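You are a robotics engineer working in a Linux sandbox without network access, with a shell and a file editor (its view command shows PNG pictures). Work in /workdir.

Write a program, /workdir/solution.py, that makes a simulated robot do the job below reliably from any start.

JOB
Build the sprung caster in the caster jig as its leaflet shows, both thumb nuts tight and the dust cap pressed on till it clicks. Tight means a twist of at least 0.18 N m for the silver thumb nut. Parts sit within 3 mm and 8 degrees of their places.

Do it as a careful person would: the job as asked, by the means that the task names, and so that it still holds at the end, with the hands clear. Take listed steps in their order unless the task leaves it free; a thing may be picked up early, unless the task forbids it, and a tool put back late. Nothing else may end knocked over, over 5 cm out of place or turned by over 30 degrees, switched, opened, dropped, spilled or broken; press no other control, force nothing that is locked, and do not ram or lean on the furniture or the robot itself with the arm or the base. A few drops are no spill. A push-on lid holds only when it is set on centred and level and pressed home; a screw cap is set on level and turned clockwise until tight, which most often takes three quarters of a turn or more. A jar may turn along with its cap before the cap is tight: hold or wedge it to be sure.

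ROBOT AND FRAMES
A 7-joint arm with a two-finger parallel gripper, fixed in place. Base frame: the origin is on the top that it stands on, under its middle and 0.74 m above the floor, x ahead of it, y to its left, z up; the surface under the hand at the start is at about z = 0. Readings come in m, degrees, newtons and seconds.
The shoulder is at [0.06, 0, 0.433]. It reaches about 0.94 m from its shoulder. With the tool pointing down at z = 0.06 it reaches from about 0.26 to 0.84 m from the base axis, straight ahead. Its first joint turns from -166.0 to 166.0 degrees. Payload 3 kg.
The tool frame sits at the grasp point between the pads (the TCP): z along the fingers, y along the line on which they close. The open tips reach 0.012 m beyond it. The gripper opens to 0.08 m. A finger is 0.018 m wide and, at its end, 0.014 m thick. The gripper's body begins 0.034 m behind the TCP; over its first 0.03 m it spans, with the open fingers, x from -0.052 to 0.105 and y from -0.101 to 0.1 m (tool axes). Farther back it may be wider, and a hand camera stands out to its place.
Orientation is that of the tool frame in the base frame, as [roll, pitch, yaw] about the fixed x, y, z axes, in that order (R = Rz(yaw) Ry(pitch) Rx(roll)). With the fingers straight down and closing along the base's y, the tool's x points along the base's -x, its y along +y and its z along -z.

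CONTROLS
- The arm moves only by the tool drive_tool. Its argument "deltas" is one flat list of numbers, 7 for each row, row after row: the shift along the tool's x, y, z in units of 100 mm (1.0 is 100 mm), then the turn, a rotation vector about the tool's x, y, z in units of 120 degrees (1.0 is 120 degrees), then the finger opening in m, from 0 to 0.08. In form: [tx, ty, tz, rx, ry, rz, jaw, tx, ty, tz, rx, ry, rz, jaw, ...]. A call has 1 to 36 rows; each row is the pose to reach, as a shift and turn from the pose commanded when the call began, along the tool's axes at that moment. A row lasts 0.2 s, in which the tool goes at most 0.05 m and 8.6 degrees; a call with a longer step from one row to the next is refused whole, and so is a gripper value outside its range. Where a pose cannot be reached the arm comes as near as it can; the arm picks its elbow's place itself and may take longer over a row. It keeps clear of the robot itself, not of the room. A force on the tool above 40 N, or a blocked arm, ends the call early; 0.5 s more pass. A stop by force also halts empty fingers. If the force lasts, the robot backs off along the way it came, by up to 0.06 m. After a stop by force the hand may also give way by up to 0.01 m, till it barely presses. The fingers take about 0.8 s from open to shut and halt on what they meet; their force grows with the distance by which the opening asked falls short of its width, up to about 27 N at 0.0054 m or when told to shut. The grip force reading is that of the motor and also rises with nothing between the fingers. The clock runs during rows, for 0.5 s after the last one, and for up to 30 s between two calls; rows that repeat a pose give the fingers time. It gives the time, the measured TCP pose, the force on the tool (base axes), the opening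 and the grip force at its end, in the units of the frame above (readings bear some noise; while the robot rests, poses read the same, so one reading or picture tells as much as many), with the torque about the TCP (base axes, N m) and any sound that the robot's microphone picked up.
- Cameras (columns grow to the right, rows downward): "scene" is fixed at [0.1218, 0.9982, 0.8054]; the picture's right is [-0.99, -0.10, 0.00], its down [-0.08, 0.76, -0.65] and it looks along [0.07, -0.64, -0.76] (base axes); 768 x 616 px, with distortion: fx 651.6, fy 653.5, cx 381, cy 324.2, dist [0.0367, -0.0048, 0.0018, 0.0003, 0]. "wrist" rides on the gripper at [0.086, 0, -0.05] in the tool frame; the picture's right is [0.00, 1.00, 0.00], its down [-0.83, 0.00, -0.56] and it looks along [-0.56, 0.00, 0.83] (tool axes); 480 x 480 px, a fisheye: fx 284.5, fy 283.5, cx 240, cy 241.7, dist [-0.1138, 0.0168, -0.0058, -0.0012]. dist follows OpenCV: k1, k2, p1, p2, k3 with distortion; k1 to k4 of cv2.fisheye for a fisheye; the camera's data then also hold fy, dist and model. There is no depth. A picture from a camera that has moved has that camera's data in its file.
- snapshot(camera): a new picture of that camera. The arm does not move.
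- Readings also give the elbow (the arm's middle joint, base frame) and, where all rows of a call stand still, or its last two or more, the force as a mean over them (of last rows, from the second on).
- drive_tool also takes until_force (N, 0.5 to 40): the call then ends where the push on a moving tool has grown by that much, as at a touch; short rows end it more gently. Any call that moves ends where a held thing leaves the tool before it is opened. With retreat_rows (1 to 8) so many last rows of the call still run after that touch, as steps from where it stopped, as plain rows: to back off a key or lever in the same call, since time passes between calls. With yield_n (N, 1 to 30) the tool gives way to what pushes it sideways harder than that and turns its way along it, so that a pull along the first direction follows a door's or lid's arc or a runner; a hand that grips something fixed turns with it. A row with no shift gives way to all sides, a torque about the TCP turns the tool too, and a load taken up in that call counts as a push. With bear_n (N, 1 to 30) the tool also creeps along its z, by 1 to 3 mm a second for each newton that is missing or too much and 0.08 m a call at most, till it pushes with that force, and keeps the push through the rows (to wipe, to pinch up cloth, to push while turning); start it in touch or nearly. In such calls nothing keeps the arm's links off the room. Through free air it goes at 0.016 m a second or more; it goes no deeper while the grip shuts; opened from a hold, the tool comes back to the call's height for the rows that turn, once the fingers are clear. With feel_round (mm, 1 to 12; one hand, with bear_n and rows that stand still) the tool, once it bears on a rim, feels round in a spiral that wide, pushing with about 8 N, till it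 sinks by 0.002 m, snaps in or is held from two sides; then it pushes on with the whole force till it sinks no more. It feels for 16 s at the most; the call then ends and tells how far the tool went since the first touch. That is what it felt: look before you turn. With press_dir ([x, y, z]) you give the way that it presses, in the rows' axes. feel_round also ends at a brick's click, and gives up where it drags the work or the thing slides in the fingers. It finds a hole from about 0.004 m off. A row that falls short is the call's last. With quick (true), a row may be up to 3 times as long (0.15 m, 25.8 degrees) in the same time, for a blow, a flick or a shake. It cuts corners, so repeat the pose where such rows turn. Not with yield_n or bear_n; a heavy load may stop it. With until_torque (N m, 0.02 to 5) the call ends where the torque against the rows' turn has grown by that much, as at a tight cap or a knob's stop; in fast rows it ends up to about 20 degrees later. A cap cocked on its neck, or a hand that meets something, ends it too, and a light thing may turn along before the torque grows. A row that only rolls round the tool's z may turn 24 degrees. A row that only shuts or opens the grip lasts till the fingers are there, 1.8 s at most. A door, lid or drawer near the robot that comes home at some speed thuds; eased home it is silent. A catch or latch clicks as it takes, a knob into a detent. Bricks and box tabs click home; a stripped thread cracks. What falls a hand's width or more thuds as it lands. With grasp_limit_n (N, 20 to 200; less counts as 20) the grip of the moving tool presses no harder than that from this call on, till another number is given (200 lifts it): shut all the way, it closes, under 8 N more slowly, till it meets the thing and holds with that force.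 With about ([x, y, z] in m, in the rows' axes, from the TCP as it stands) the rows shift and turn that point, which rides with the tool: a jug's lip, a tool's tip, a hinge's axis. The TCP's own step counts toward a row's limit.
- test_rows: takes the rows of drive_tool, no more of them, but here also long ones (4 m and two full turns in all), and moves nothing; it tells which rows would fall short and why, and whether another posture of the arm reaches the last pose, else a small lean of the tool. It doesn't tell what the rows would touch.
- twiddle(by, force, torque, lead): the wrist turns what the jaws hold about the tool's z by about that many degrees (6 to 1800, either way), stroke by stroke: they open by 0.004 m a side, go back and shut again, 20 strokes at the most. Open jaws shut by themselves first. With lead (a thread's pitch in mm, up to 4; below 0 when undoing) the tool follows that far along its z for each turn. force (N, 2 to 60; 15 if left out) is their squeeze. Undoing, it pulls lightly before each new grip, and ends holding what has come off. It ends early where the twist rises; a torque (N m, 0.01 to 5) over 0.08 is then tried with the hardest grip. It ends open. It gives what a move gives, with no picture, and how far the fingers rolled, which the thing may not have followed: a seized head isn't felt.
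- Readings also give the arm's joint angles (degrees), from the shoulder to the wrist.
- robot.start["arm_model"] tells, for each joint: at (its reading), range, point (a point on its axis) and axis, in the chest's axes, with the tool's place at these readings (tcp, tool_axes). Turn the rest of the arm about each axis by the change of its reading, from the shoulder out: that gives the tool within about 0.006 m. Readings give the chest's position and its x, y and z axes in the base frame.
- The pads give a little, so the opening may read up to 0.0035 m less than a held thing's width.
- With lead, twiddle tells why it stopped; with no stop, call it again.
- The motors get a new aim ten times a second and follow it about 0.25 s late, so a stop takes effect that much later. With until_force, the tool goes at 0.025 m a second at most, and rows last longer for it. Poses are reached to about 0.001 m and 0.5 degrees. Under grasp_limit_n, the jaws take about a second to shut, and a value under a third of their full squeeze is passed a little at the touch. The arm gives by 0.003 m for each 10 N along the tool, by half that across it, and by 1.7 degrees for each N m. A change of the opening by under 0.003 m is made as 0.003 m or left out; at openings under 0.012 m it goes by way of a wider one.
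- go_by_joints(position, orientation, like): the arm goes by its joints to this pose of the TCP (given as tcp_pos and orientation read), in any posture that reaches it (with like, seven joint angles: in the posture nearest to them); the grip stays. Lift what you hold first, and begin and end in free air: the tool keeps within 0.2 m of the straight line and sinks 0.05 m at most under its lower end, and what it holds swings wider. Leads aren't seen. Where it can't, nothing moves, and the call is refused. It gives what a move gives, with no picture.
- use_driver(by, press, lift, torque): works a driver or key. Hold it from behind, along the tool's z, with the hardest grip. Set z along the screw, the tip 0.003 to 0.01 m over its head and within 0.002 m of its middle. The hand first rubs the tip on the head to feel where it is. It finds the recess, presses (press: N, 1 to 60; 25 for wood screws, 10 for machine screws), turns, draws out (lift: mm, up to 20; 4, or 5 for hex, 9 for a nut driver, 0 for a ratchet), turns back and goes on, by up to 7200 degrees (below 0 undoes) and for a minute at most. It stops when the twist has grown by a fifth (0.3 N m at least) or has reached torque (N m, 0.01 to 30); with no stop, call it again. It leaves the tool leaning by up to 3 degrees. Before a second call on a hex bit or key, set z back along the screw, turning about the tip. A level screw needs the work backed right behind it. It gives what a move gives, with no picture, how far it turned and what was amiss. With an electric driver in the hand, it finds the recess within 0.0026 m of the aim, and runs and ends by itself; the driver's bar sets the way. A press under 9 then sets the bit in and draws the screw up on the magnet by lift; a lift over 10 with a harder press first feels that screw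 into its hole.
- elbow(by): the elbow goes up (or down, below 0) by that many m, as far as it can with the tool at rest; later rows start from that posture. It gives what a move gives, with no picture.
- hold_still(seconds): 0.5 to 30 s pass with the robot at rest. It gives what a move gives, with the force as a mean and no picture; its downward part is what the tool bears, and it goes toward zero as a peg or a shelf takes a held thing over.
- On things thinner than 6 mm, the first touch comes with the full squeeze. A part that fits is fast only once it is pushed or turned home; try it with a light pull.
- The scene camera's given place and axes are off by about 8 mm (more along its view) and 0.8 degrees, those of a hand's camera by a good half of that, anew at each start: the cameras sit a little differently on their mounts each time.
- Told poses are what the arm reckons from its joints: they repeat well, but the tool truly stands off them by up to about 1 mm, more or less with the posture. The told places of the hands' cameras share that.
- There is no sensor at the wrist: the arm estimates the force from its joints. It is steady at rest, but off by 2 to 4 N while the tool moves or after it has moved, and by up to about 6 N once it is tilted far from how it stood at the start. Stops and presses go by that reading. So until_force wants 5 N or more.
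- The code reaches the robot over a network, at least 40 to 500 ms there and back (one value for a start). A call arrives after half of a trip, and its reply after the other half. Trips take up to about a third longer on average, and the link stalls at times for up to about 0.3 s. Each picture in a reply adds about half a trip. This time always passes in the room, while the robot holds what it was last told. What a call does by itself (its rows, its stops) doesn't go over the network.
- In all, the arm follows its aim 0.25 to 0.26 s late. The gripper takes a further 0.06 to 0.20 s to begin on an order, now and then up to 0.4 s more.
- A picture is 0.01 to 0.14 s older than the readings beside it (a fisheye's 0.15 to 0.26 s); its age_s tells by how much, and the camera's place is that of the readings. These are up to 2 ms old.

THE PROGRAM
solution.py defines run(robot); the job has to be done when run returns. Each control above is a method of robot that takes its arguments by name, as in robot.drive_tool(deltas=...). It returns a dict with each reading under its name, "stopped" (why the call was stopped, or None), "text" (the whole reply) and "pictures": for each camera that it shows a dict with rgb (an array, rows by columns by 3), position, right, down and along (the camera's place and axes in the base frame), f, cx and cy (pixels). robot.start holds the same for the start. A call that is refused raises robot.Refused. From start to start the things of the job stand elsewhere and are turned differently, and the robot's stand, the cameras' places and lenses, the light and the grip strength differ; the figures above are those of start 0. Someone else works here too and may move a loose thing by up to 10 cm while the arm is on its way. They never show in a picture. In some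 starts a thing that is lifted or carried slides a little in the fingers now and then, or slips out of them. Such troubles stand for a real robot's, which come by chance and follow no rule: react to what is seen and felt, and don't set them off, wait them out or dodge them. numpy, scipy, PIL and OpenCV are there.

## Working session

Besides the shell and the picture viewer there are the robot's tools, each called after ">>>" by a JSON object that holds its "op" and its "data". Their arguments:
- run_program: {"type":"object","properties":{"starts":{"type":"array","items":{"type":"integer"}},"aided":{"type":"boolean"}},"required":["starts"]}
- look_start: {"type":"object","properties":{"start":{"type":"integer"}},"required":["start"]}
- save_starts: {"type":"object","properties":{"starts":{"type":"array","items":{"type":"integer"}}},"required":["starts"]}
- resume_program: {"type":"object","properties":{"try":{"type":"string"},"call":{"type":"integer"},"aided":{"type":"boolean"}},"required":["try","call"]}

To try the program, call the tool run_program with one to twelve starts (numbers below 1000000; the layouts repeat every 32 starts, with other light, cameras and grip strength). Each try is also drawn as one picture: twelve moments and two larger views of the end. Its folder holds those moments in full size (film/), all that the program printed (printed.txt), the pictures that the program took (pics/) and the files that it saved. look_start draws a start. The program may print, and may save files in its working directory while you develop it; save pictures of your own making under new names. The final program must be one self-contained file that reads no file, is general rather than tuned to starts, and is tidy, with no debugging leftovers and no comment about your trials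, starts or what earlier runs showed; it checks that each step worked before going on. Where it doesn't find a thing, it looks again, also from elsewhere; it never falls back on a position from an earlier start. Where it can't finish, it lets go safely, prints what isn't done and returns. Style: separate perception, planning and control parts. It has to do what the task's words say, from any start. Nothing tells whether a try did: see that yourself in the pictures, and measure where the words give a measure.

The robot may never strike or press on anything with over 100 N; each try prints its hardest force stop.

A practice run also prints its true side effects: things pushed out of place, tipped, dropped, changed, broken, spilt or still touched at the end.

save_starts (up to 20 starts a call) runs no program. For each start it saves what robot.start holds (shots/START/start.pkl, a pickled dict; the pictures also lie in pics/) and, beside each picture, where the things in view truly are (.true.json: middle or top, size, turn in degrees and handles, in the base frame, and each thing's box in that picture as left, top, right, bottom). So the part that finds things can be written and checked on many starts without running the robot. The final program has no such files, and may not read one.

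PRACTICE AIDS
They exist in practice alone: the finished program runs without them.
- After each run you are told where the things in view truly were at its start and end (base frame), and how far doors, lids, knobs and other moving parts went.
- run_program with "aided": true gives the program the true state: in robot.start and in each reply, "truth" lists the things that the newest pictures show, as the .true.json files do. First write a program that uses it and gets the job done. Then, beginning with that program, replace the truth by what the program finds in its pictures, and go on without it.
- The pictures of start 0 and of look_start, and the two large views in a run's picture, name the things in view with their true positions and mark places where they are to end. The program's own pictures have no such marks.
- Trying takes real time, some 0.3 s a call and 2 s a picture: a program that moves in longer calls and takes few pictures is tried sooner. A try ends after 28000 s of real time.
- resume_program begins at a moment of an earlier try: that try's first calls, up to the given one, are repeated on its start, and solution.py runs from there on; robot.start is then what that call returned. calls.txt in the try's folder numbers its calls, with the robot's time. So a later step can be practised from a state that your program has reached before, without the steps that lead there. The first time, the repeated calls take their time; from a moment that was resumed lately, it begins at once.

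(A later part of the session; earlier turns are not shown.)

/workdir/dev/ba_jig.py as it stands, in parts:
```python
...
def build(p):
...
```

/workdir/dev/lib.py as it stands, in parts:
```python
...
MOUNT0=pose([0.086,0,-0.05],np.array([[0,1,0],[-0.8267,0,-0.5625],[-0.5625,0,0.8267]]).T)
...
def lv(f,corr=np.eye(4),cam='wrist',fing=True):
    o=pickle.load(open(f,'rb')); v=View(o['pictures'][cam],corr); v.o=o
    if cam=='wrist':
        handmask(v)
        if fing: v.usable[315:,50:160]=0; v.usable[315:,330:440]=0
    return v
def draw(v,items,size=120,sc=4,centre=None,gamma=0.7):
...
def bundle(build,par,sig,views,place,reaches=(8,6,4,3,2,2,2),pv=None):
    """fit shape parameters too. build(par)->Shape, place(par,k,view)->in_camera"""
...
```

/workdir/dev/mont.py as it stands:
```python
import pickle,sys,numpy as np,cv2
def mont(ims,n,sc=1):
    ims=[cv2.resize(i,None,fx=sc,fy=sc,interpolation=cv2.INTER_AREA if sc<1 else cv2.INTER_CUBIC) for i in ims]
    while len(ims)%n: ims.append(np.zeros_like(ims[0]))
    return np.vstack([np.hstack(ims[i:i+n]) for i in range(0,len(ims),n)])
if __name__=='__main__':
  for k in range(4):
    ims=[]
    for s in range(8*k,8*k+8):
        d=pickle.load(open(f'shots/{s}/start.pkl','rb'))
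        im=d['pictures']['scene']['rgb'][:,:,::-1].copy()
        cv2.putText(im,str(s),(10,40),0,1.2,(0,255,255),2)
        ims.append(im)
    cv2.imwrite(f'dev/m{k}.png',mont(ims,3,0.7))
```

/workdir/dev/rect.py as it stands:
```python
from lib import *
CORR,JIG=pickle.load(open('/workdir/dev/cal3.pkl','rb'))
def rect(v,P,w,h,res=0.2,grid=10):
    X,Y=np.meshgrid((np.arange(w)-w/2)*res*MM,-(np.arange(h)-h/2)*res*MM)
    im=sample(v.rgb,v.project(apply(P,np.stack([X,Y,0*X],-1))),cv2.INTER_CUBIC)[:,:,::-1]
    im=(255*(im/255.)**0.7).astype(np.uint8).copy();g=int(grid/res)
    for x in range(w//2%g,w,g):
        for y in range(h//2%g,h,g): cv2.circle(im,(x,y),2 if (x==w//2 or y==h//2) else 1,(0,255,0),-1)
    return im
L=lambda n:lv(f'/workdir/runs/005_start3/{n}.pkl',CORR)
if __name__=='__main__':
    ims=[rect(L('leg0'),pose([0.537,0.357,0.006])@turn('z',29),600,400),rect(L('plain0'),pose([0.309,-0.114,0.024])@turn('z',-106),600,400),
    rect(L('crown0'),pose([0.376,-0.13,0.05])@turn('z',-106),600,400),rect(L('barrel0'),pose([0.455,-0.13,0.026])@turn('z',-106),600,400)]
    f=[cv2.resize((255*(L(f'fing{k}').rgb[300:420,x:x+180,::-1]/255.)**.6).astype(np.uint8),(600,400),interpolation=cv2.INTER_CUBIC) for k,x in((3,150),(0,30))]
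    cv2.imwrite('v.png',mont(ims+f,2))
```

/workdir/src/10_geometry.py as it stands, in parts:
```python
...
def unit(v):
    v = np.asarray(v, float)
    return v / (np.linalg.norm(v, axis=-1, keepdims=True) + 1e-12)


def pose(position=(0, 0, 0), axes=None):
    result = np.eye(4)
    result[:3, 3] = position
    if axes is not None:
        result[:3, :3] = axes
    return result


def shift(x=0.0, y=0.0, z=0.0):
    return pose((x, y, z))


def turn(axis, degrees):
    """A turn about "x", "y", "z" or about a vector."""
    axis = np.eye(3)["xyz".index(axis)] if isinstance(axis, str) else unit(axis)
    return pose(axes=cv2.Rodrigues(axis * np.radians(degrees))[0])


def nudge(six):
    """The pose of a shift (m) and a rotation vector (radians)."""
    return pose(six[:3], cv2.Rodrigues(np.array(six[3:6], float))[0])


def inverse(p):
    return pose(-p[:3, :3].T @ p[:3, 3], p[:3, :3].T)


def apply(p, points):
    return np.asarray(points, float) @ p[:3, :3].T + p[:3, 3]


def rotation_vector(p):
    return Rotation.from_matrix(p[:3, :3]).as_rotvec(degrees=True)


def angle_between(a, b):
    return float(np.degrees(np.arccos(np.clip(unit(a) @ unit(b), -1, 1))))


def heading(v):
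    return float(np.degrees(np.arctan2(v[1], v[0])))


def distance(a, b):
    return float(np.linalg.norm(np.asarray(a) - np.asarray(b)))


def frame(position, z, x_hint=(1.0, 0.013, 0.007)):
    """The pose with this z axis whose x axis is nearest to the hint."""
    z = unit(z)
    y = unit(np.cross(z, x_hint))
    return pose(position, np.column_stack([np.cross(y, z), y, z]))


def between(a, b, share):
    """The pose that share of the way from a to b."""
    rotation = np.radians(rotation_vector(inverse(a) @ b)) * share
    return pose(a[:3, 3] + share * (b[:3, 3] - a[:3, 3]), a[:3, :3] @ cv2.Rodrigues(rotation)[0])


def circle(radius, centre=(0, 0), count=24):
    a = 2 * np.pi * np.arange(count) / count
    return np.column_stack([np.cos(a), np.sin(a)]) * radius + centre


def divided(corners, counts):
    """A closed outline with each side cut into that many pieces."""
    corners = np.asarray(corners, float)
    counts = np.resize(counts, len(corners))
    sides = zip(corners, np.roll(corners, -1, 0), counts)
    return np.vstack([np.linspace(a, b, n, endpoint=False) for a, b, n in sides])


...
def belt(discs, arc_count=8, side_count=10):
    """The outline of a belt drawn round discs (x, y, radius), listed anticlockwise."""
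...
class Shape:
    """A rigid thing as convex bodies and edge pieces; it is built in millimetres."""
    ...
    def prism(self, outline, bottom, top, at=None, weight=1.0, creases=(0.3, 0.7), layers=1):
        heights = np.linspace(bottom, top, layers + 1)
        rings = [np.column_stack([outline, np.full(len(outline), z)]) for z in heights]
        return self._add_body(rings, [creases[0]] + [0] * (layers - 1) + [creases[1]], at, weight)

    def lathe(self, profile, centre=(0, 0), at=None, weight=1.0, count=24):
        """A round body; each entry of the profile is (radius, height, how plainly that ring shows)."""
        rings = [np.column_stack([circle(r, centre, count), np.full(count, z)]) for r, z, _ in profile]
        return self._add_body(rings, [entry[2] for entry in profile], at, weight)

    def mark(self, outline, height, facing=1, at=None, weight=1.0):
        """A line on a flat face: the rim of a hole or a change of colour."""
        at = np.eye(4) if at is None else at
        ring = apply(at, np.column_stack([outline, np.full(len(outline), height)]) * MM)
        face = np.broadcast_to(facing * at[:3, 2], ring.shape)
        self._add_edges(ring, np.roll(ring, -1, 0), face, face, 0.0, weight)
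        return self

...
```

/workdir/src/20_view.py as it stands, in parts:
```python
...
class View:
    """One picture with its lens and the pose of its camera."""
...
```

View /workdir/dev/v.png

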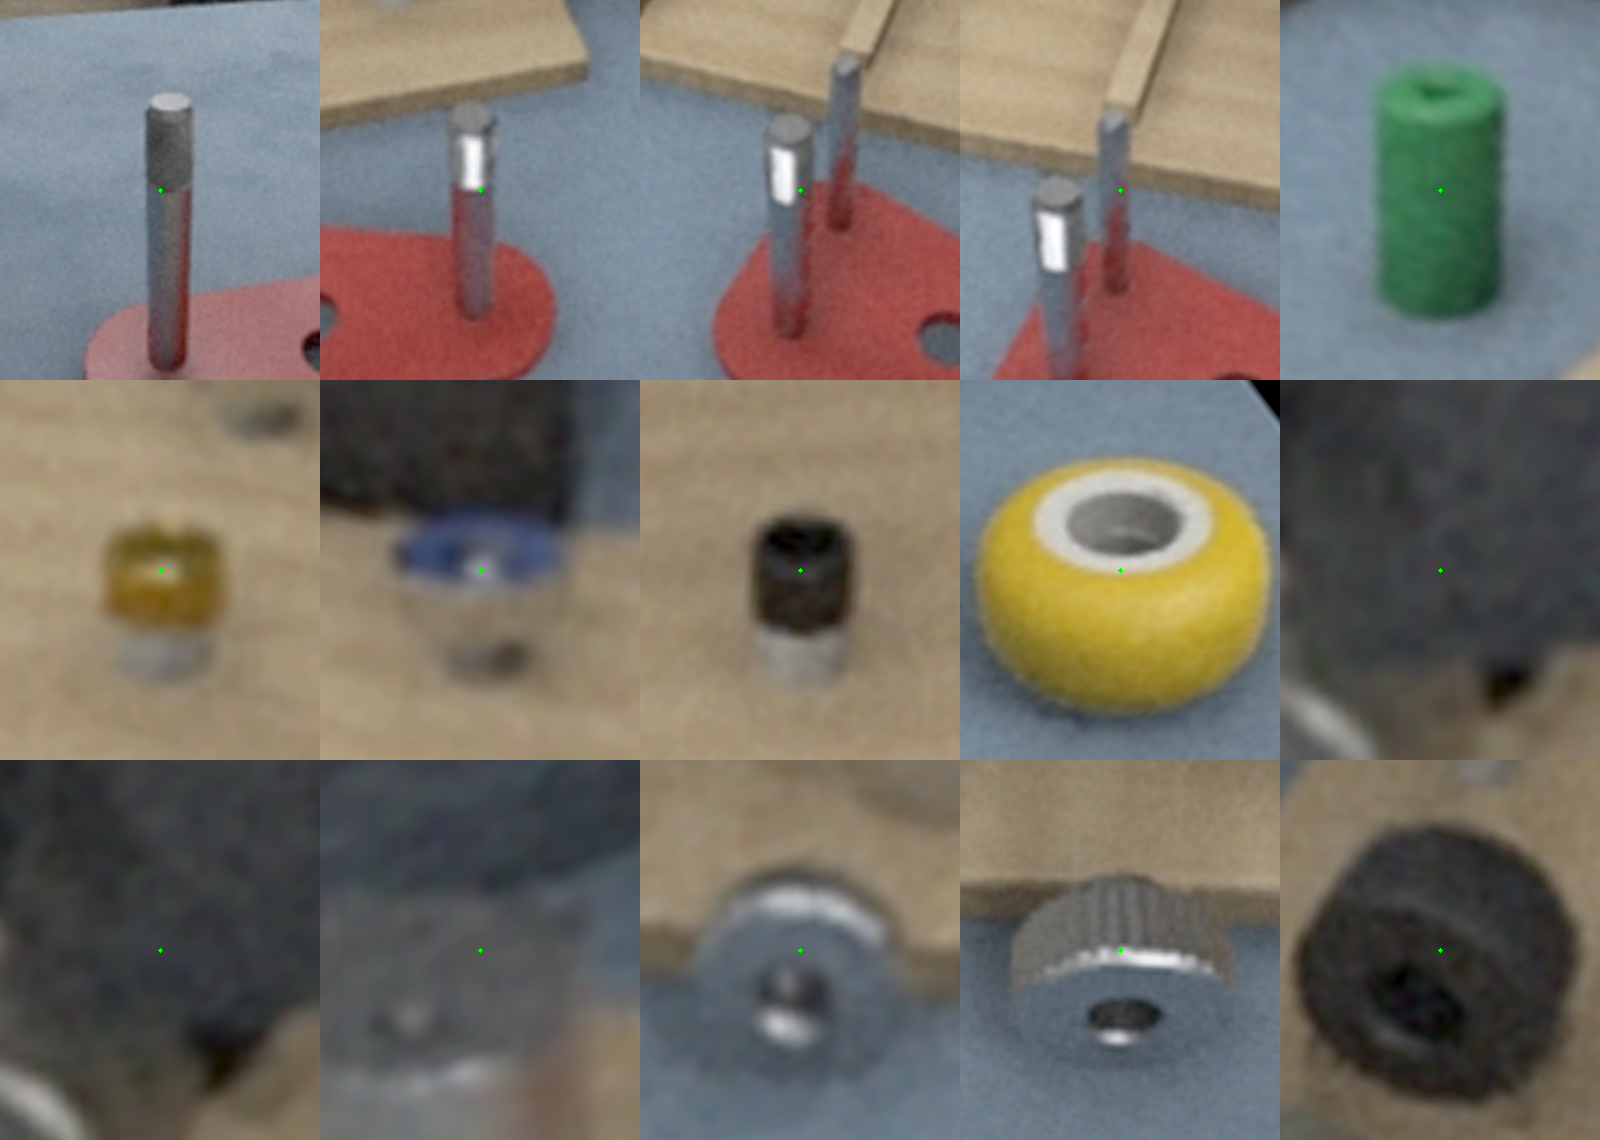

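```bash
cd /workdir
cat > src/50_kinematics.py <<'E'


# =============================================================================
# Planning: the arm's kinematics
# =============================================================================

class Kinematics:
    """The arm's chain, from the model that the robot gives at the start."""

    def __init__(self, start):
        model = start["arm_model"]
        chest = pose(start["chest position"], np.array(start["chest axes"], float).T)
        self.at = np.radians(model["at"])
        self.low, self.high = np.radians(model["range"]).T
        self.points = apply(chest, model["point"])
        self.axes = unit(np.array(model["axis"]) @ chest[:3, :3].T)
        self.tool = measured_pose(start)
        self.shoulder = self.points[1]

    def chain(self, joints):
        """The tool's pose and each joint's point and axis."""
        moved, points, axes = np.eye(4), np.zeros((7, 3)), np.zeros((7, 3))
        for k in range(7):
            points[k], axes[k] = moved[:3, :3] @ self.points[k] + moved[:3, 3], moved[:3, :3] @ self.axes[k]
            rotation = cv2.Rodrigues(self.axes[k] * (joints[k] - self.at[k]))[0]
            moved = moved @ pose(self.points[k] - rotation @ self.points[k], rotation)
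        return moved @ self.tool, points, axes

    def follow(self, target, joints, steps=30):
        """Joint angles near the given ones that reach the target with room to spare, or None."""
        joints, room = np.array(joints), np.radians([5, 5, 5, 3, 5, 4, 10])
        low, high = self.low + room, self.high - room
        low[3] = np.radians(38)
        for step in range(steps):
            tool, points, axes = self.chain(joints)
            error = np.append(target[:3, 3] - tool[:3, 3], 0.3 * cv2.Rodrigues(target[:3, :3] @ tool[:3, :3].T)[0])
            if step and np.linalg.norm(error) < 0.001:
                return joints
            jacobian = np.vstack([np.cross(axes, tool[:3, 3] - points).T, 0.3 * axes.T])
            error *= min(1.0, 0.12 / (np.linalg.norm(error) + 1e-9))
            wish = -joints * [0, 0, 0.15, 0, 0.05, 0, 0] * (step < 6)
            free = np.ones(7)
            for _ in range(2):
                part = jacobian * free
                change = wish * free + part.T @ np.linalg.solve(part @ part.T + 2e-4 * np.eye(6), error - part @ wish)
                stuck = ((joints <= low) & (change < 0)) | ((joints >= high) & (change > 0))
                if not stuck.any():
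                    break
                free[stuck] = 0
            joints = np.clip(joints + change, low, high)
        return None

    def bearing(self, position):
        return heading(np.asarray(position) - self.shoulder)

    def twist(self, tool):
        """How far the hand is turned about its own z from facing away from the shoulder."""
        upright = turn(np.cross(tool[:3, 2], -UP) + 1e-9, angle_between(tool[:3, 2], -UP)) @ tool
        return (heading(-upright[:3, 0]) - self.bearing(tool[:3, 3]) + 125) % 360 - 125

    def solve(self, target):
        """Joint angles for the target in the plain elbow-up posture, or None."""
        seed = np.radians([self.bearing(target[:3, 3]), 30, 0, 125, 0, 25, -self.twist(target)])
        return self.follow(target, np.clip(seed, self.low, self.high), 40)


def measured_pose(reading):
    return pose(reading["tcp_pos"], Rotation.from_euler("xyz", reading["orientation"], degrees=True).as_matrix())


def hand_pose(position, facing, pitch=0.0):
    """Fingers down, the camera looking along the heading; a pitch above 0 lifts the camera's side."""
    return pose(position) @ turn("z", facing) @ turn("y", pitch) @ pose(axes=np.diag([-1.0, 1.0, -1.0]))
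E
cat > src/70_arm.py <<'E'


# =============================================================================
# Control: moving the arm and the gripper
# =============================================================================

class Setback(Exception):
    """A step didn't work, but may be tried again."""


class Arm:
    """The robot's controls in terms of poses in the base frame."""

    MAX_ROWS, ROW_TIME, ROW_TURN = 36, 0.2, 8.0

    def __init__(self, robot):
        self.robot = robot
        self.kinematics = Kinematics(robot.start)
        self._note(robot.start)
        self.aim = self.tool
        self.jaw = float(np.clip(self.width, 0, 0.08))

    def _note(self, reading):
        self.reading = reading
        self.tool = measured_pose(reading)
        self.width = reading["gripper_width"]
        self.force = np.array(reading["wrist_force"])
        self.joints = np.radians(reading["joint angles"])
        return reading

    def act(self, control, **arguments):
        """Call a control that moves the arm by itself."""
        reading = self._note(getattr(self.robot, control)(**arguments))
        self.aim = self.tool
        return reading

    def picture(self, camera):
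        return self.robot.snapshot(camera=camera)["pictures"][camera]

    def _deltas(self, path):
        steps = [inverse(self.aim) @ p for p in path]
        return [float(v) for s in steps for v in (*(s[:3, 3] * 10), *(rotation_vector(s) / 120), self.jaw)]

    def drive(self, path, **options):
        """Go through these poses, one a row. Returns why the arm stopped early, or None."""
        for first in range(0, len(path), self.MAX_ROWS):
            rows = path[first:first + self.MAX_ROWS]
            reading = self._note(self.robot.drive_tool(deltas=self._deltas(rows), **options))
            gap = inverse(rows[-1]) @ self.tool
            astray = np.linalg.norm(gap[:3, 3]) > 0.012 or np.linalg.norm(rotation_vector(gap)) > 4
            if reading["stopped"] or astray or "bear_n" in options:
                self.aim = self.tool
                return reading["stopped"] or ("fell short" if astray and "bear_n" not in options else None)
            self.aim = rows[-1]
        return None

    def line(self, start, end, speed):
        turning = np.linalg.norm(rotation_vector(inverse(start) @ end)) / self.ROW_TURN
        count = int(np.ceil(max(distance(start[:3, 3], end[:3, 3]) / (speed * self.ROW_TIME), turning, 1) - 1e-6))
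        return [between(start, end, (k + 1) / count) for k in range(count)]

    def move(self, target, speed=0.15, rest=0, **options):
        return self.drive(self.line(self.aim, target, speed) + [target] * rest, **options)

    def grip(self, opening, **options):
        """Set the fingers' opening and wait for them."""
        self.jaw = float(np.clip(opening, 0, 0.08))
        self.drive([self.aim] * 3, **options)
        return self.width

    def swing(self, start, end):
        """Rows that carry the hand round the shoulder, turning it the way that its wrist allows."""
        kin = self.kinematics

        def polar(p):
            bearing, twist = kin.bearing(p[:3, 3]), kin.twist(p)
            lean = inverse(hand_pose((0, 0, 0), bearing + twist)) @ pose(axes=p[:3, :3])
            return np.array([np.linalg.norm((p[:3, 3] - kin.shoulder)[:2]), bearing, p[2, 3], twist, *rotation_vector(lean)])

        def cartesian(v):
            spot = kin.shoulder * [1, 1, 0] + apply(turn("z", v[1]), [v[0], 0, v[2]])
            return hand_pose(spot, v[1] + v[3]) @ nudge([0, 0, 0, *np.radians(v[4:])])

        a, b = polar(start), polar(end)
        for count in range(1, 200):
            path = [cartesian(a + (b - a) * k / count) for k in range(count + 1)]
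            steps = [inverse(p) @ q for p, q in zip(path, path[1:])]
            if all(np.linalg.norm(s[:3, 3]) < 0.04 and np.linalg.norm(rotation_vector(s)) < self.ROW_TURN for s in steps):
                return path[1:-1] + [end]
        return [end]
E
cat > solution.py <<'E'
import sys; sys.path.insert(0,'/workdir/dev')
from lib import *
def view(tgt,yaw,tilt,dist,off=0):
    H=hand_pose((0,0,0),yaw,tilt); a=np.radians(34.2-off); d=H[:3,:3]@np.array([-np.sin(a),0,np.cos(a)])
    return pose(np.array(tgt)-d*dist-H[:3,:3]@MOUNT0[:3,3])@H
def run(robot):
    a=Arm(robot)
    def go(T):
        hi=lambda p:shift(z=max(0,0.15-p[2,3]))@p
        s=a.drive(a.line(a.aim,hi(a.aim),.15)+a.swing(hi(a.aim),hi(T))+a.line(hi(T),T,.1)+[T]*2)
        q=a.kinematics.solve(T)
        if s or q is None: print(s,q,a.reading['joint angles'])
    def snap(n,c='wrist'): pickle.dump(robot.snapshot(camera=c),open(n+'.pkl','wb'))
    def shot(n,*v): go(view(*v));snap(n)
    A=[0.510,0.338,0.05];P=[0.558,0.381,0.05]
    shot('stud1',A,-60,-10,0.11,-15)
    shot('stud2',P,-60,-10,0.11,-15)
    shot('stud3',[0.566,0.367,0.05],30,-10,0.11,-15)
    shot('stud4',[0.566,0.367,0.05],170,-10,0.11,-15)
    shot('bump0',[0.77,0.367,0.03],20,-20,0.12,-10)
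    shot('bump1',[0.77,0.367,0.03],100,0,0.12,-10)
    shot('nutb0',[0.845,0.291,0.01],-20,-10,0.18,-5)
    shot('ring0',[0.695,0.273,0.022],0,-10,0.12,-10)
    shot('ring1',[0.744,0.223,0.022],30,-10,0.12,-10)
    shot('ring2',[0.577,0.268,0.022],0,-10,0.12,-10)
    shot('wheel3',[0.368,0.249,0.02],0,-15,0.15,-5)
    shot('cap0',[0.446,-0.159,0.026],-80,-10,0.14,-5)
    shot('cap1',[0.446,-0.159,0.026],-16,0,0.125,0)
    shot('stem0',[0.364,-0.172,0.03],-16,0,0.125,0)
    shot('nut3',[0.414,-0.041,0.013],-16,10,0.12,0)
    shot('nut4',[0.414,-0.041,0.013],-106,0,0.13,0)
    shot('cap2',[0.446,-0.159,0.026],70,0,0.14,-5)
    sc=View(robot.start['pictures']['scene']); print(sc.pose)
    p=sc.eye+sc.pose[:3,2]*0.5; p[2]=max(p[2]-0.05,0.25); print(p)
    h=heading(sc.pose[:3,2])
    for k,dy in enumerate((90,180,270,135)):
        go(hand_pose(p,h+dy)); snap(f'hand{k}','scene')
E
```

```text
(no output)
```

>>> {"op": "run_program", "data": {"starts": [3]}}

```text
start 3: the program ran to its end; ended at 110 s after 42 calls; force stops 2, the hardest at 42 N; side effects: none; picture: runs/009_start3/film.png
truly, at the start (base frame, m): studded fork leg middle [0.537, 0.357, 0.032], turned 29.0 degrees; plain fork leg middle [0.309, -0.114, 0.021], turned -106.0 degrees; gold axle spacer middle [0.734, 0.311, 0.022], turned -135.0 degrees; blue-sealed bearing middle [0.783, 0.262, 0.022], turned -135.0 degrees; gold axle spacer middle [0.695, 0.273, 0.022], turned -135.0 degrees; blue-sealed bearing middle [0.744, 0.223, 0.022], turned -135.0 degrees; black crush tube middle [0.577, 0.268, 0.023], turned -135.0 degrees; yellow urethane wheel middle [0.368, 0.249, 0.015], turned -67.0 degrees; green bumper middle [0.77, 0.367, 0.02], turned 3.0 degrees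; fork crown middle [0.376, -0.13, 0.03], turned 95.0 degrees; stem barrel middle [0.463, -0.102, 0.026], turned -119.0 degrees; silver thumb nut middle [0.845, 0.291, 0.008], turned -98.0 degrees; silver thumb nut middle [0.414, -0.041, 0.013], turned -12.0 degrees; black dust cap middle [0.446, -0.159, 0.026], turned 79.0 degrees; narrow caster kitting board middle [0.375, -0.133, 0.012], turned -106.0 degrees; caster leaflet middle [0.747, -0.182, 0.133], turned -133.0 degrees
truly, at the end (base frame, m): studded fork leg middle [0.537, 0.357, 0.032], turned 29.0 degrees; gold axle spacer middle [0.734, 0.311, 0.022], turned -135.0 degrees; blue-sealed bearing middle [0.783, 0.262, 0.022], turned -135.0 degrees; gold axle spacer middle [0.695, 0.273, 0.022], turned -135.0 degrees; blue-sealed bearing middle [0.744, 0.223, 0.022], turned -135.0 degrees; black crush tube middle [0.577, 0.268, 0.023], turned -135.0 degrees; yellow urethane wheel middle [0.368, 0.249, 0.015], turned -67.0 degrees; green bumper middle [0.77, 0.367, 0.02], turned 3.0 degrees; silver thumb nut middle [0.845, 0.291, 0.008], turned -98.0 degrees; orange toggle link middle [0.834, 0.545, 0.022], turned -135.0 degrees; wide caster kitting board middle [0.677, 0.255, 0.012], turned -135.0 degrees; grey brake cover middle [0.884, 0.495, 0.021], turned -135.0 degrees
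fell short None [22.0, 86.4, 20.9, 25.4, -22.5, 69.9, -68.5]
stopped in row 6: the force on the tool passed its limit at 42 N (the readings are from after the stop); the commanded pose is now the measured one [-0.5035  0.4649 -0.0012  2.7319 -0.0008 -0.0548 -0.2251] [-36.6, 15.8, 10.2, 152.1, -13.1, 12.4, -1.8]
stopped in row 29: the force on the tool passed its limit at 40 N (the readings are from after the stop); the commanded pose is now the measured one [-0.3958  0.503  -0.0009  2.5802 -0.0007  0.058  -1.6181] [-52.2, 21.7, 22.2, 148.6, -37.0, 13.8, -65.1]
[[-0.9698  0.1417 -0.1985  0.6894]
 [ 0.2439  0.5635 -0.7893  0.8876]
 [ 0.     -0.8139 -0.5811  0.6621]
 [ 0.      0.      0.      1.    ]]
[0.5902 0.493  0.3216]
```

```bash
cd /workdir/dev; python3 - <<'E'
from rect import *
ims=[]
for k,ax in((0,'y'),(2,'y'),(1,'x')):
    v=lv(f'/workdir/runs/009_start3/hand{k}.pkl',cam='scene');T=measured_pose(v.o)
    F=T@shift(0.0,0,-0.1)@pose(axes=np.array([[1,0,0],[0,0,-1],[0,1,0]]).T if ax=='y' else np.array([[0,1,0],[0,0,-1],[-1,0,0]]).T)
    print(apply(inverse(T),v.eye))
    ims.append(rect(v,F,560,560,0.5,grid=20))
cv2.imwrite('v.png',mont(ims,3))
E
```

```text
Traceback (most recent call last):
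  File "<stdin>", line 4, in <module>
  File "/workdir/src/50_kinematics.py", line 68, in measured_pose
    return pose(reading["tcp_pos"], Rotation.from_euler("xyz", reading["orientation"], degrees=True).as_matrix())
                ~~~~~~~^^^^^^^^^^^
KeyError: 'tcp_pos'
```

View /workdir/dev/v.png

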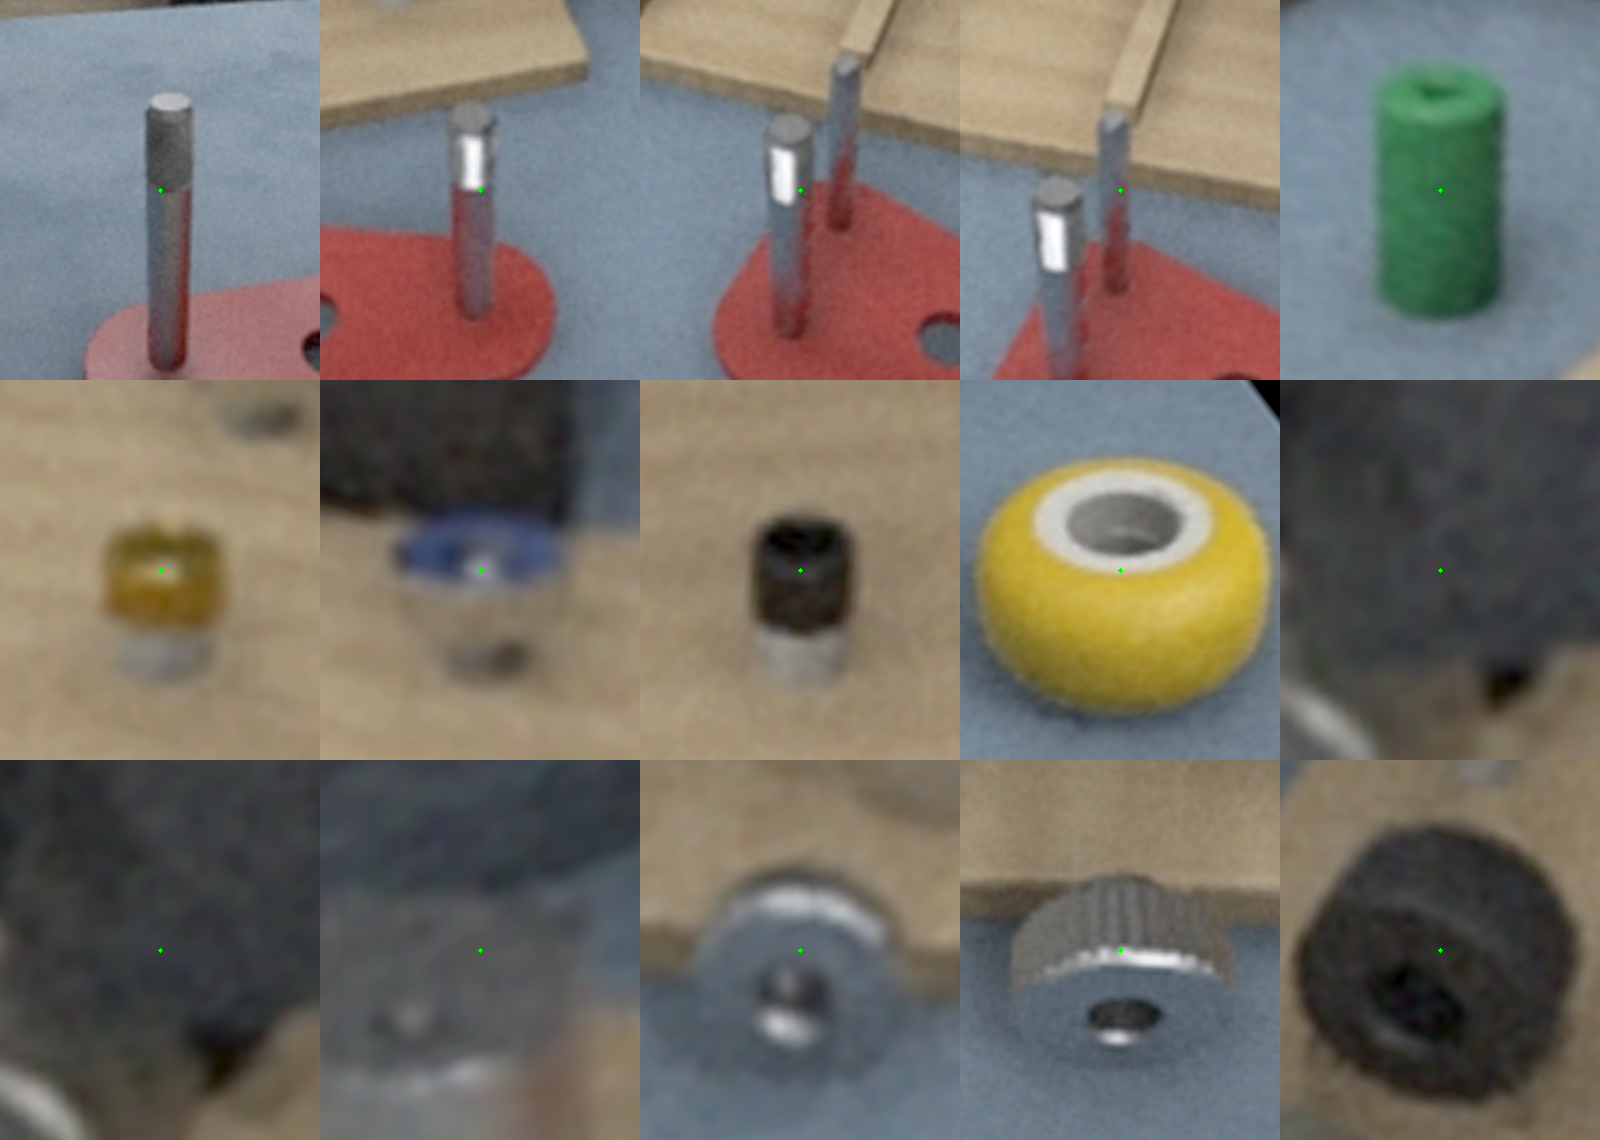

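```bash
cd /workdir/dev; python3 - <<'E'
from rect import *
ims=[]
for k,ax in((0,'y'),(2,'y'),(1,'x')):
    v=lv(f'/workdir/runs/009_start3/hand{k}.pkl',cam='scene');T=hand_pose([0.5902,0.493,0.3216],heading(v.pose[:3,2])+(90,180,270)[k])
    F=T@shift(0.0,0,-0.1)@pose(axes=np.array([[1,0,0],[0,0,-1],[0,1,0]]).T if ax=='y' else np.array([[0,1,0],[0,0,-1],[-1,0,0]]).T)
    print(apply(inverse(T),v.eye))
    ims.append(rect(v,F,520,560,0.5,grid=20))
print(v.o.keys(),v.o['text'])
cv2.imwrite('v.png',mont(ims,3))
E
```

```text
[ 0.      0.4069 -0.3405]
[-0.     -0.4069 -0.3405]
[-0.4069  0.     -0.3405]
dict_keys(['stopped', 'text', 'taken', 'pictures']) taken
```

View /workdir/dev/v.png

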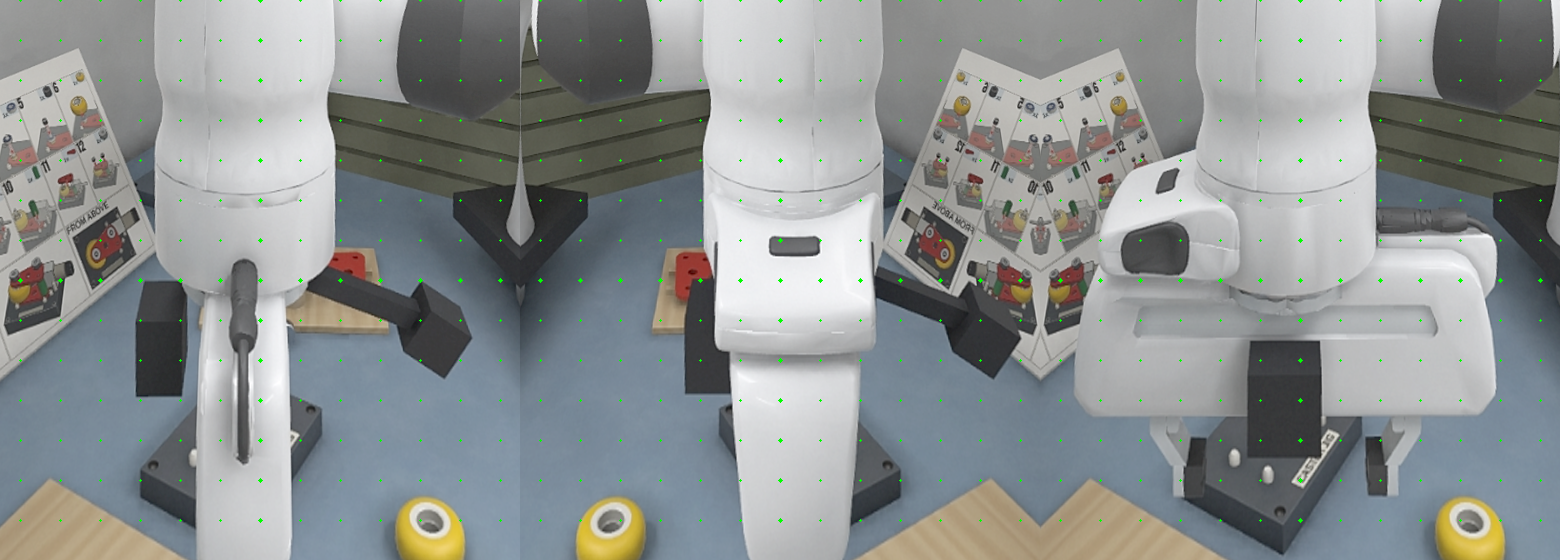

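```bash
cd /workdir
cd dev; cat > ba_parts.py <<'E'
from rect import *
def LV(names): return [lv(f'/workdir/runs/{"009" if n[0]=="+" else "008" if n[0]=="*" else "005"}_start3/{n.lstrip("+*")}.pkl',CORR) for n in names.split()]
IM=[]
def go(title,P0,spec,build,views,size=110,show=(0,1),psig=(3,3,3,.01,.01,3)):
    V=LV(views);names='x y z rx ry rz'.split()+list(spec);p0=[0]*6+[v[0] for v in spec.values()];sig=list(psig)+[v[1] for v in spec.values()]
    B=lambda p:build(dict(zip(names,p)))
    pp=lambda p:P0@nudge([*(p[:3]*MM),*np.radians(p[3:6])])
    pl=lambda p,k,v:inverse(v.pose)@pp(p)
    s1=np.array(sig,float);s1[6:]=.001
    p,_=bundle(B,p0,s1,V,pl,(8,6,4,3));p,sd=bundle(B,p,sig,V,pl,(4,3,2,2,2))
    print(title,pp(p)[:3,3]*1000,'yaw %.2f'%heading(pp(p)[:3,0]),'z',pp(p)[:3,2],' '.join(f'{n}={a:.2f}' for n,a in list(zip(names,p))[6:]))
    for k in show: IM.append(draw(V[k],[(B(p),pp(p))],size,300/size))
    return pp(p)
def plate(P,S):
    S.prism(belt([(0,0,P['ra']),(P['qx'],P['qy'],P['rq']),(P['px'],P['py'],P['rp'])]),0,6).mark(circle(P['rc'],(P['cx'],P['cy'])),6);return S
def plain(P):
    S=plate(P,Shape())
    for c,r in(((0,0),'ha'),((P['px'],P['py']),'hp'),((P['qx'],P['qy']),'hq')): S.mark(circle(P[r],c,16),6)
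    return S
sp=dict(ra=(16.5,1),px=(61.6,1),py=(17.2,.001),rp=(16,1),qx=(67.2,1),qy=(-9.4,1),rq=(13,1),cx=(34,1),cy=(2.8,1),rc=(6,1))
PL=go('plain',pose([0.309,-0.114,0.018])@turn('z',-106)@shift(-.033,-.0056),dict(sp,ha=(4.2,1),hp=(4.2,1),hq=(3,1)),plain,'plain0 plain1 plain2 crown2 crown0',190,(1,))
def leg(P):
    S=plate(P,Shape())
    for c,r,h in(((0,0),P['sr'],P['sh']),((P['px'],P['py']),P['sr'],P['sh']),((P['qx'],P['qy']),P['nr'],P['nh'])):
        S.lathe([(r,6+(h-7)*k/8,0) for k in range(9)]+[(r-P['sc'],h,.7)],c,count=16)
    return S
go('leg',pose([0.537,0.357,0.0])@turn('z',29)@shift(-.033,-.0056),dict(sp,sr=(4,.5),sh=(63,2),nr=(2.5,.5),nh=(50,3),sc=(.7,.5)),leg,'leg0 leg1 leg2 *stud0 +stud1 +stud2 +stud3 +stud4',200,(3,6))
ALONG=turn('y',90)
def crown(P):
    S=Shape();a=np.radians(np.linspace(90,270,13));o=np.vstack([np.c_[np.cos(a),np.sin(a)]*P['r'],[(P['l'],-P['r']),(P['l'],P['r'])]])
    S.prism(divided(o,[1]*12+[10,8,10]),0,40,layers=6).mark(circle(P['h'],count=16),40)
    S.lathe([(P['sr'],P['l']+(P['sl']-1-P['l'])*k/8,0) for k in range(9)]+[(P['sr']-1,P['sl'],.5)],(-P['sz'],0),at=ALONG,count=16);return S
CR=go('crown',pose([0.376,-0.13,0.01])@turn('z',-106)@shift(-.0375),dict(r=(15,1),l=(43,1),h=(4.2,1),sr=(5,1),sl=(89,2),sz=(20,2)),crown,'crown0 crown1 crown2 +stem0 plain0 barrel0',180,(1,3),psig=(3,3,1,.01,.01,3))
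def barrel(P):
    r=P['r'];l=P['l'];return Shape().lathe([(r-P['c'],-l,.5)]+[(r,(l-1)*k,0) for k in np.linspace(-1,1,7)]+[(r-P['c'],l,.5)]).mark(circle(P['h']),l).mark(circle(P['h']),-l,-1)
BA=go('barrel',pose([0.463,-0.102,0.026])@turn('z',-106)@ALONG,dict(r=(15.5,1),l=(18,1),c=(1,.5),h=(5.5,1)),barrel,'barrel0 barrel1 barrel2 crown1 +cap1',110,(1,),psig=(3,3,3,3,3,.01))
def cap(P):
    r=P['r'];l=P['l'];return Shape().lathe([(r-.5,-l,.5),(r,-l+.5,0),(r,0,0),(r,l-P['k'],0),(r-.3*P['k'],l-.3*P['k'],0),(r-P['k'],l,.2)]).mark(circle(P['h']),-l,-1)
CA=go('cap',pose([0.446,-0.159,0.026])@turn('z',-106)@ALONG,dict(r=(15.5,1),l=(9,1),k=(3,1),h=(5.5,1)),cap,'barrel0 barrel1 barrel2 +cap1 *cap2 crown2',90,(2,3),psig=(3,3,3,3,3,.01))
for n,q in(('crown',CR),('barrel',BA),('cap',CA)): print(n,(inverse(PL)@q)[:3,3]*1000)
def ring(P): 
    r=P['r'];h=P['h'];S=Shape().lathe([(r,0,.5),(r,h/2,0),(r,h,.7)]).mark(circle(P['b']),h)
    if 's0' in P: S.mark(circle(P['s0']),h).mark(circle(P['s1']),h)
    return S
ps=(3,3,.5,.01,.01,.01)
go('spacer',pose([0.695,0.273,0.018]),dict(r=(7,1),h=(8,.3),b=(4.3,1)),ring,'sp0 sp1 sp2 +ring0 +ring1',50,(3,),ps)
go('bearing',pose([0.744,0.223,0.018]),dict(r=(10.7,1),h=(7,.3),b=(4.2,.5),s0=(6,1),s1=(9.5,1)),ring,'sp0 sp1 sp2 +ring0 +ring1',70,(4,),ps)
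go('tube',pose([0.577,0.268,0.018]),dict(r=(6.3,1),h=(10,.3),b=(4.3,1)),ring,'tube0 tube1 tube2 +ring2',50,(3,),ps)
go('bumper',pose([0.77,0.367,0.0]),dict(r=(10.5,1),h=(39,1),b=(3.5,1)),ring,'+bump0 +bump1 *bump0',130,(0,),ps)
def wheel(P):
    pr=[(P['r0'],0,0),(P['r1'],3,0),(P['r2'],8,0),(P['r'],15,0),(P['r2'],22,0),(P['r1'],27,0),(P['r0'],30,0)]
    return Shape().lathe(pr,count=32).mark(circle(P['hub'],count=32),30).mark(circle(P['b']),30)
go('wheel',pose([0.368,0.249,0]),dict(r=(28.5,1),r0=(21,2),r1=(25,2),r2=(27.5,1),hub=(16,2),b=(11,1)),wheel,'wheel0 wheel1 wheel2 +wheel3',140,(3,),ps)
def nut(P):
    r=P['r'];return Shape().lathe([(P['br'],0,.5),(P['br'],P['bh'],0)]).lathe([(r-P['c'],P['bh'],.5),(r,P['bh']+1,.3),(r,15,.3),(r-P['c'],16,.5)]).mark(circle(P['h']),16).mark(circle(P['h']),0,-1)
go('nut',pose([0.414,-0.041,0.0125])@turn('z',72)@ALONG@shift(z=-.008),dict(r=(12.5,1),br=(8,1),bh=(6,1),c=(1,.5),h=(4,1)),nut,'nut0 nut1 nut2 +nut3 *nut4',80,(0,1,3),(3,3,3,8,8,.01))
cv2.imwrite('v.png',mont([cv2.resize(i,(300,300)) for i in IM],4))
E
python3 ba_parts.py | grep -v rms
```

```text
plain [312.957 -80.431  17.282] yaw -105.84 z [-0. -0.  1.] ra=16.85 px=62.22 py=17.20 rp=15.88 qx=67.80 qy=-9.97 rq=12.77 cx=34.06 cy=2.62 rc=6.07 ha=3.98 hp=3.86 hq=3.12
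leg [512.0406 337.3112  -0.7296] yaw 30.01 z [0. 0. 1.] ra=16.83 px=62.25 py=17.20 rp=15.70 qx=67.85 qy=-10.09 rq=12.65 cx=34.02 cy=2.73 rc=6.28 sr=3.80 sh=63.01 nr=2.88 nh=51.62 sc=0.77
crown [387.0767 -93.8537   9.5727] yaw -106.58 z [-0.  0.  1.] r=14.89 l=42.82 h=4.07 sr=5.48 sl=88.58 sz=20.55
barrel [ 463.1476 -101.6456   24.9113] yaw -106.34 z [-0.2868 -0.9577  0.0219] r=15.90 l=17.53 c=0.33 h=5.28
cap [ 446.0414 -158.3466   25.4009] yaw -106.23 z [-0.283  -0.9591  0.001 ] r=15.62 l=9.01 k=3.32 h=6.17
crown [-7.3193 74.9689 -7.7094]
barrel [-20.5883 150.2777   7.629 ]
cap [ 38.6288 149.2988   8.1191]
spacer [694.9191 273.4013  17.6613] yaw 0.00 z [-0.  0.  1.] r=7.19 h=7.54 b=4.25
bearing [743.9425 223.5796  17.2749] yaw -0.00 z [-0.  0.  1.] r=9.23 h=7.30 b=4.11 s0=6.17 s1=9.23
tube [576.8384 268.7857  17.4636] yaw -0.00 z [-0.  0.  1.] r=6.21 h=9.63 b=3.92
bumper [770.3083 367.5016   0.2976] yaw -0.00 z [-0. -0.  1.] r=10.76 h=37.39 b=3.10
wheel [368.2316 250.1548  -0.6224] yaw -0.00 z [-0.  0.  1.] r=28.88 r0=21.72 r1=25.67 r2=28.41 hub=17.32 b=10.86
nut [412.7953 -47.7668  12.3107] yaw -104.83 z [ 0.2023  0.9793 -0.0019] r=13.20 br=7.27 bh=6.13 c=0.76 h=4.26
```

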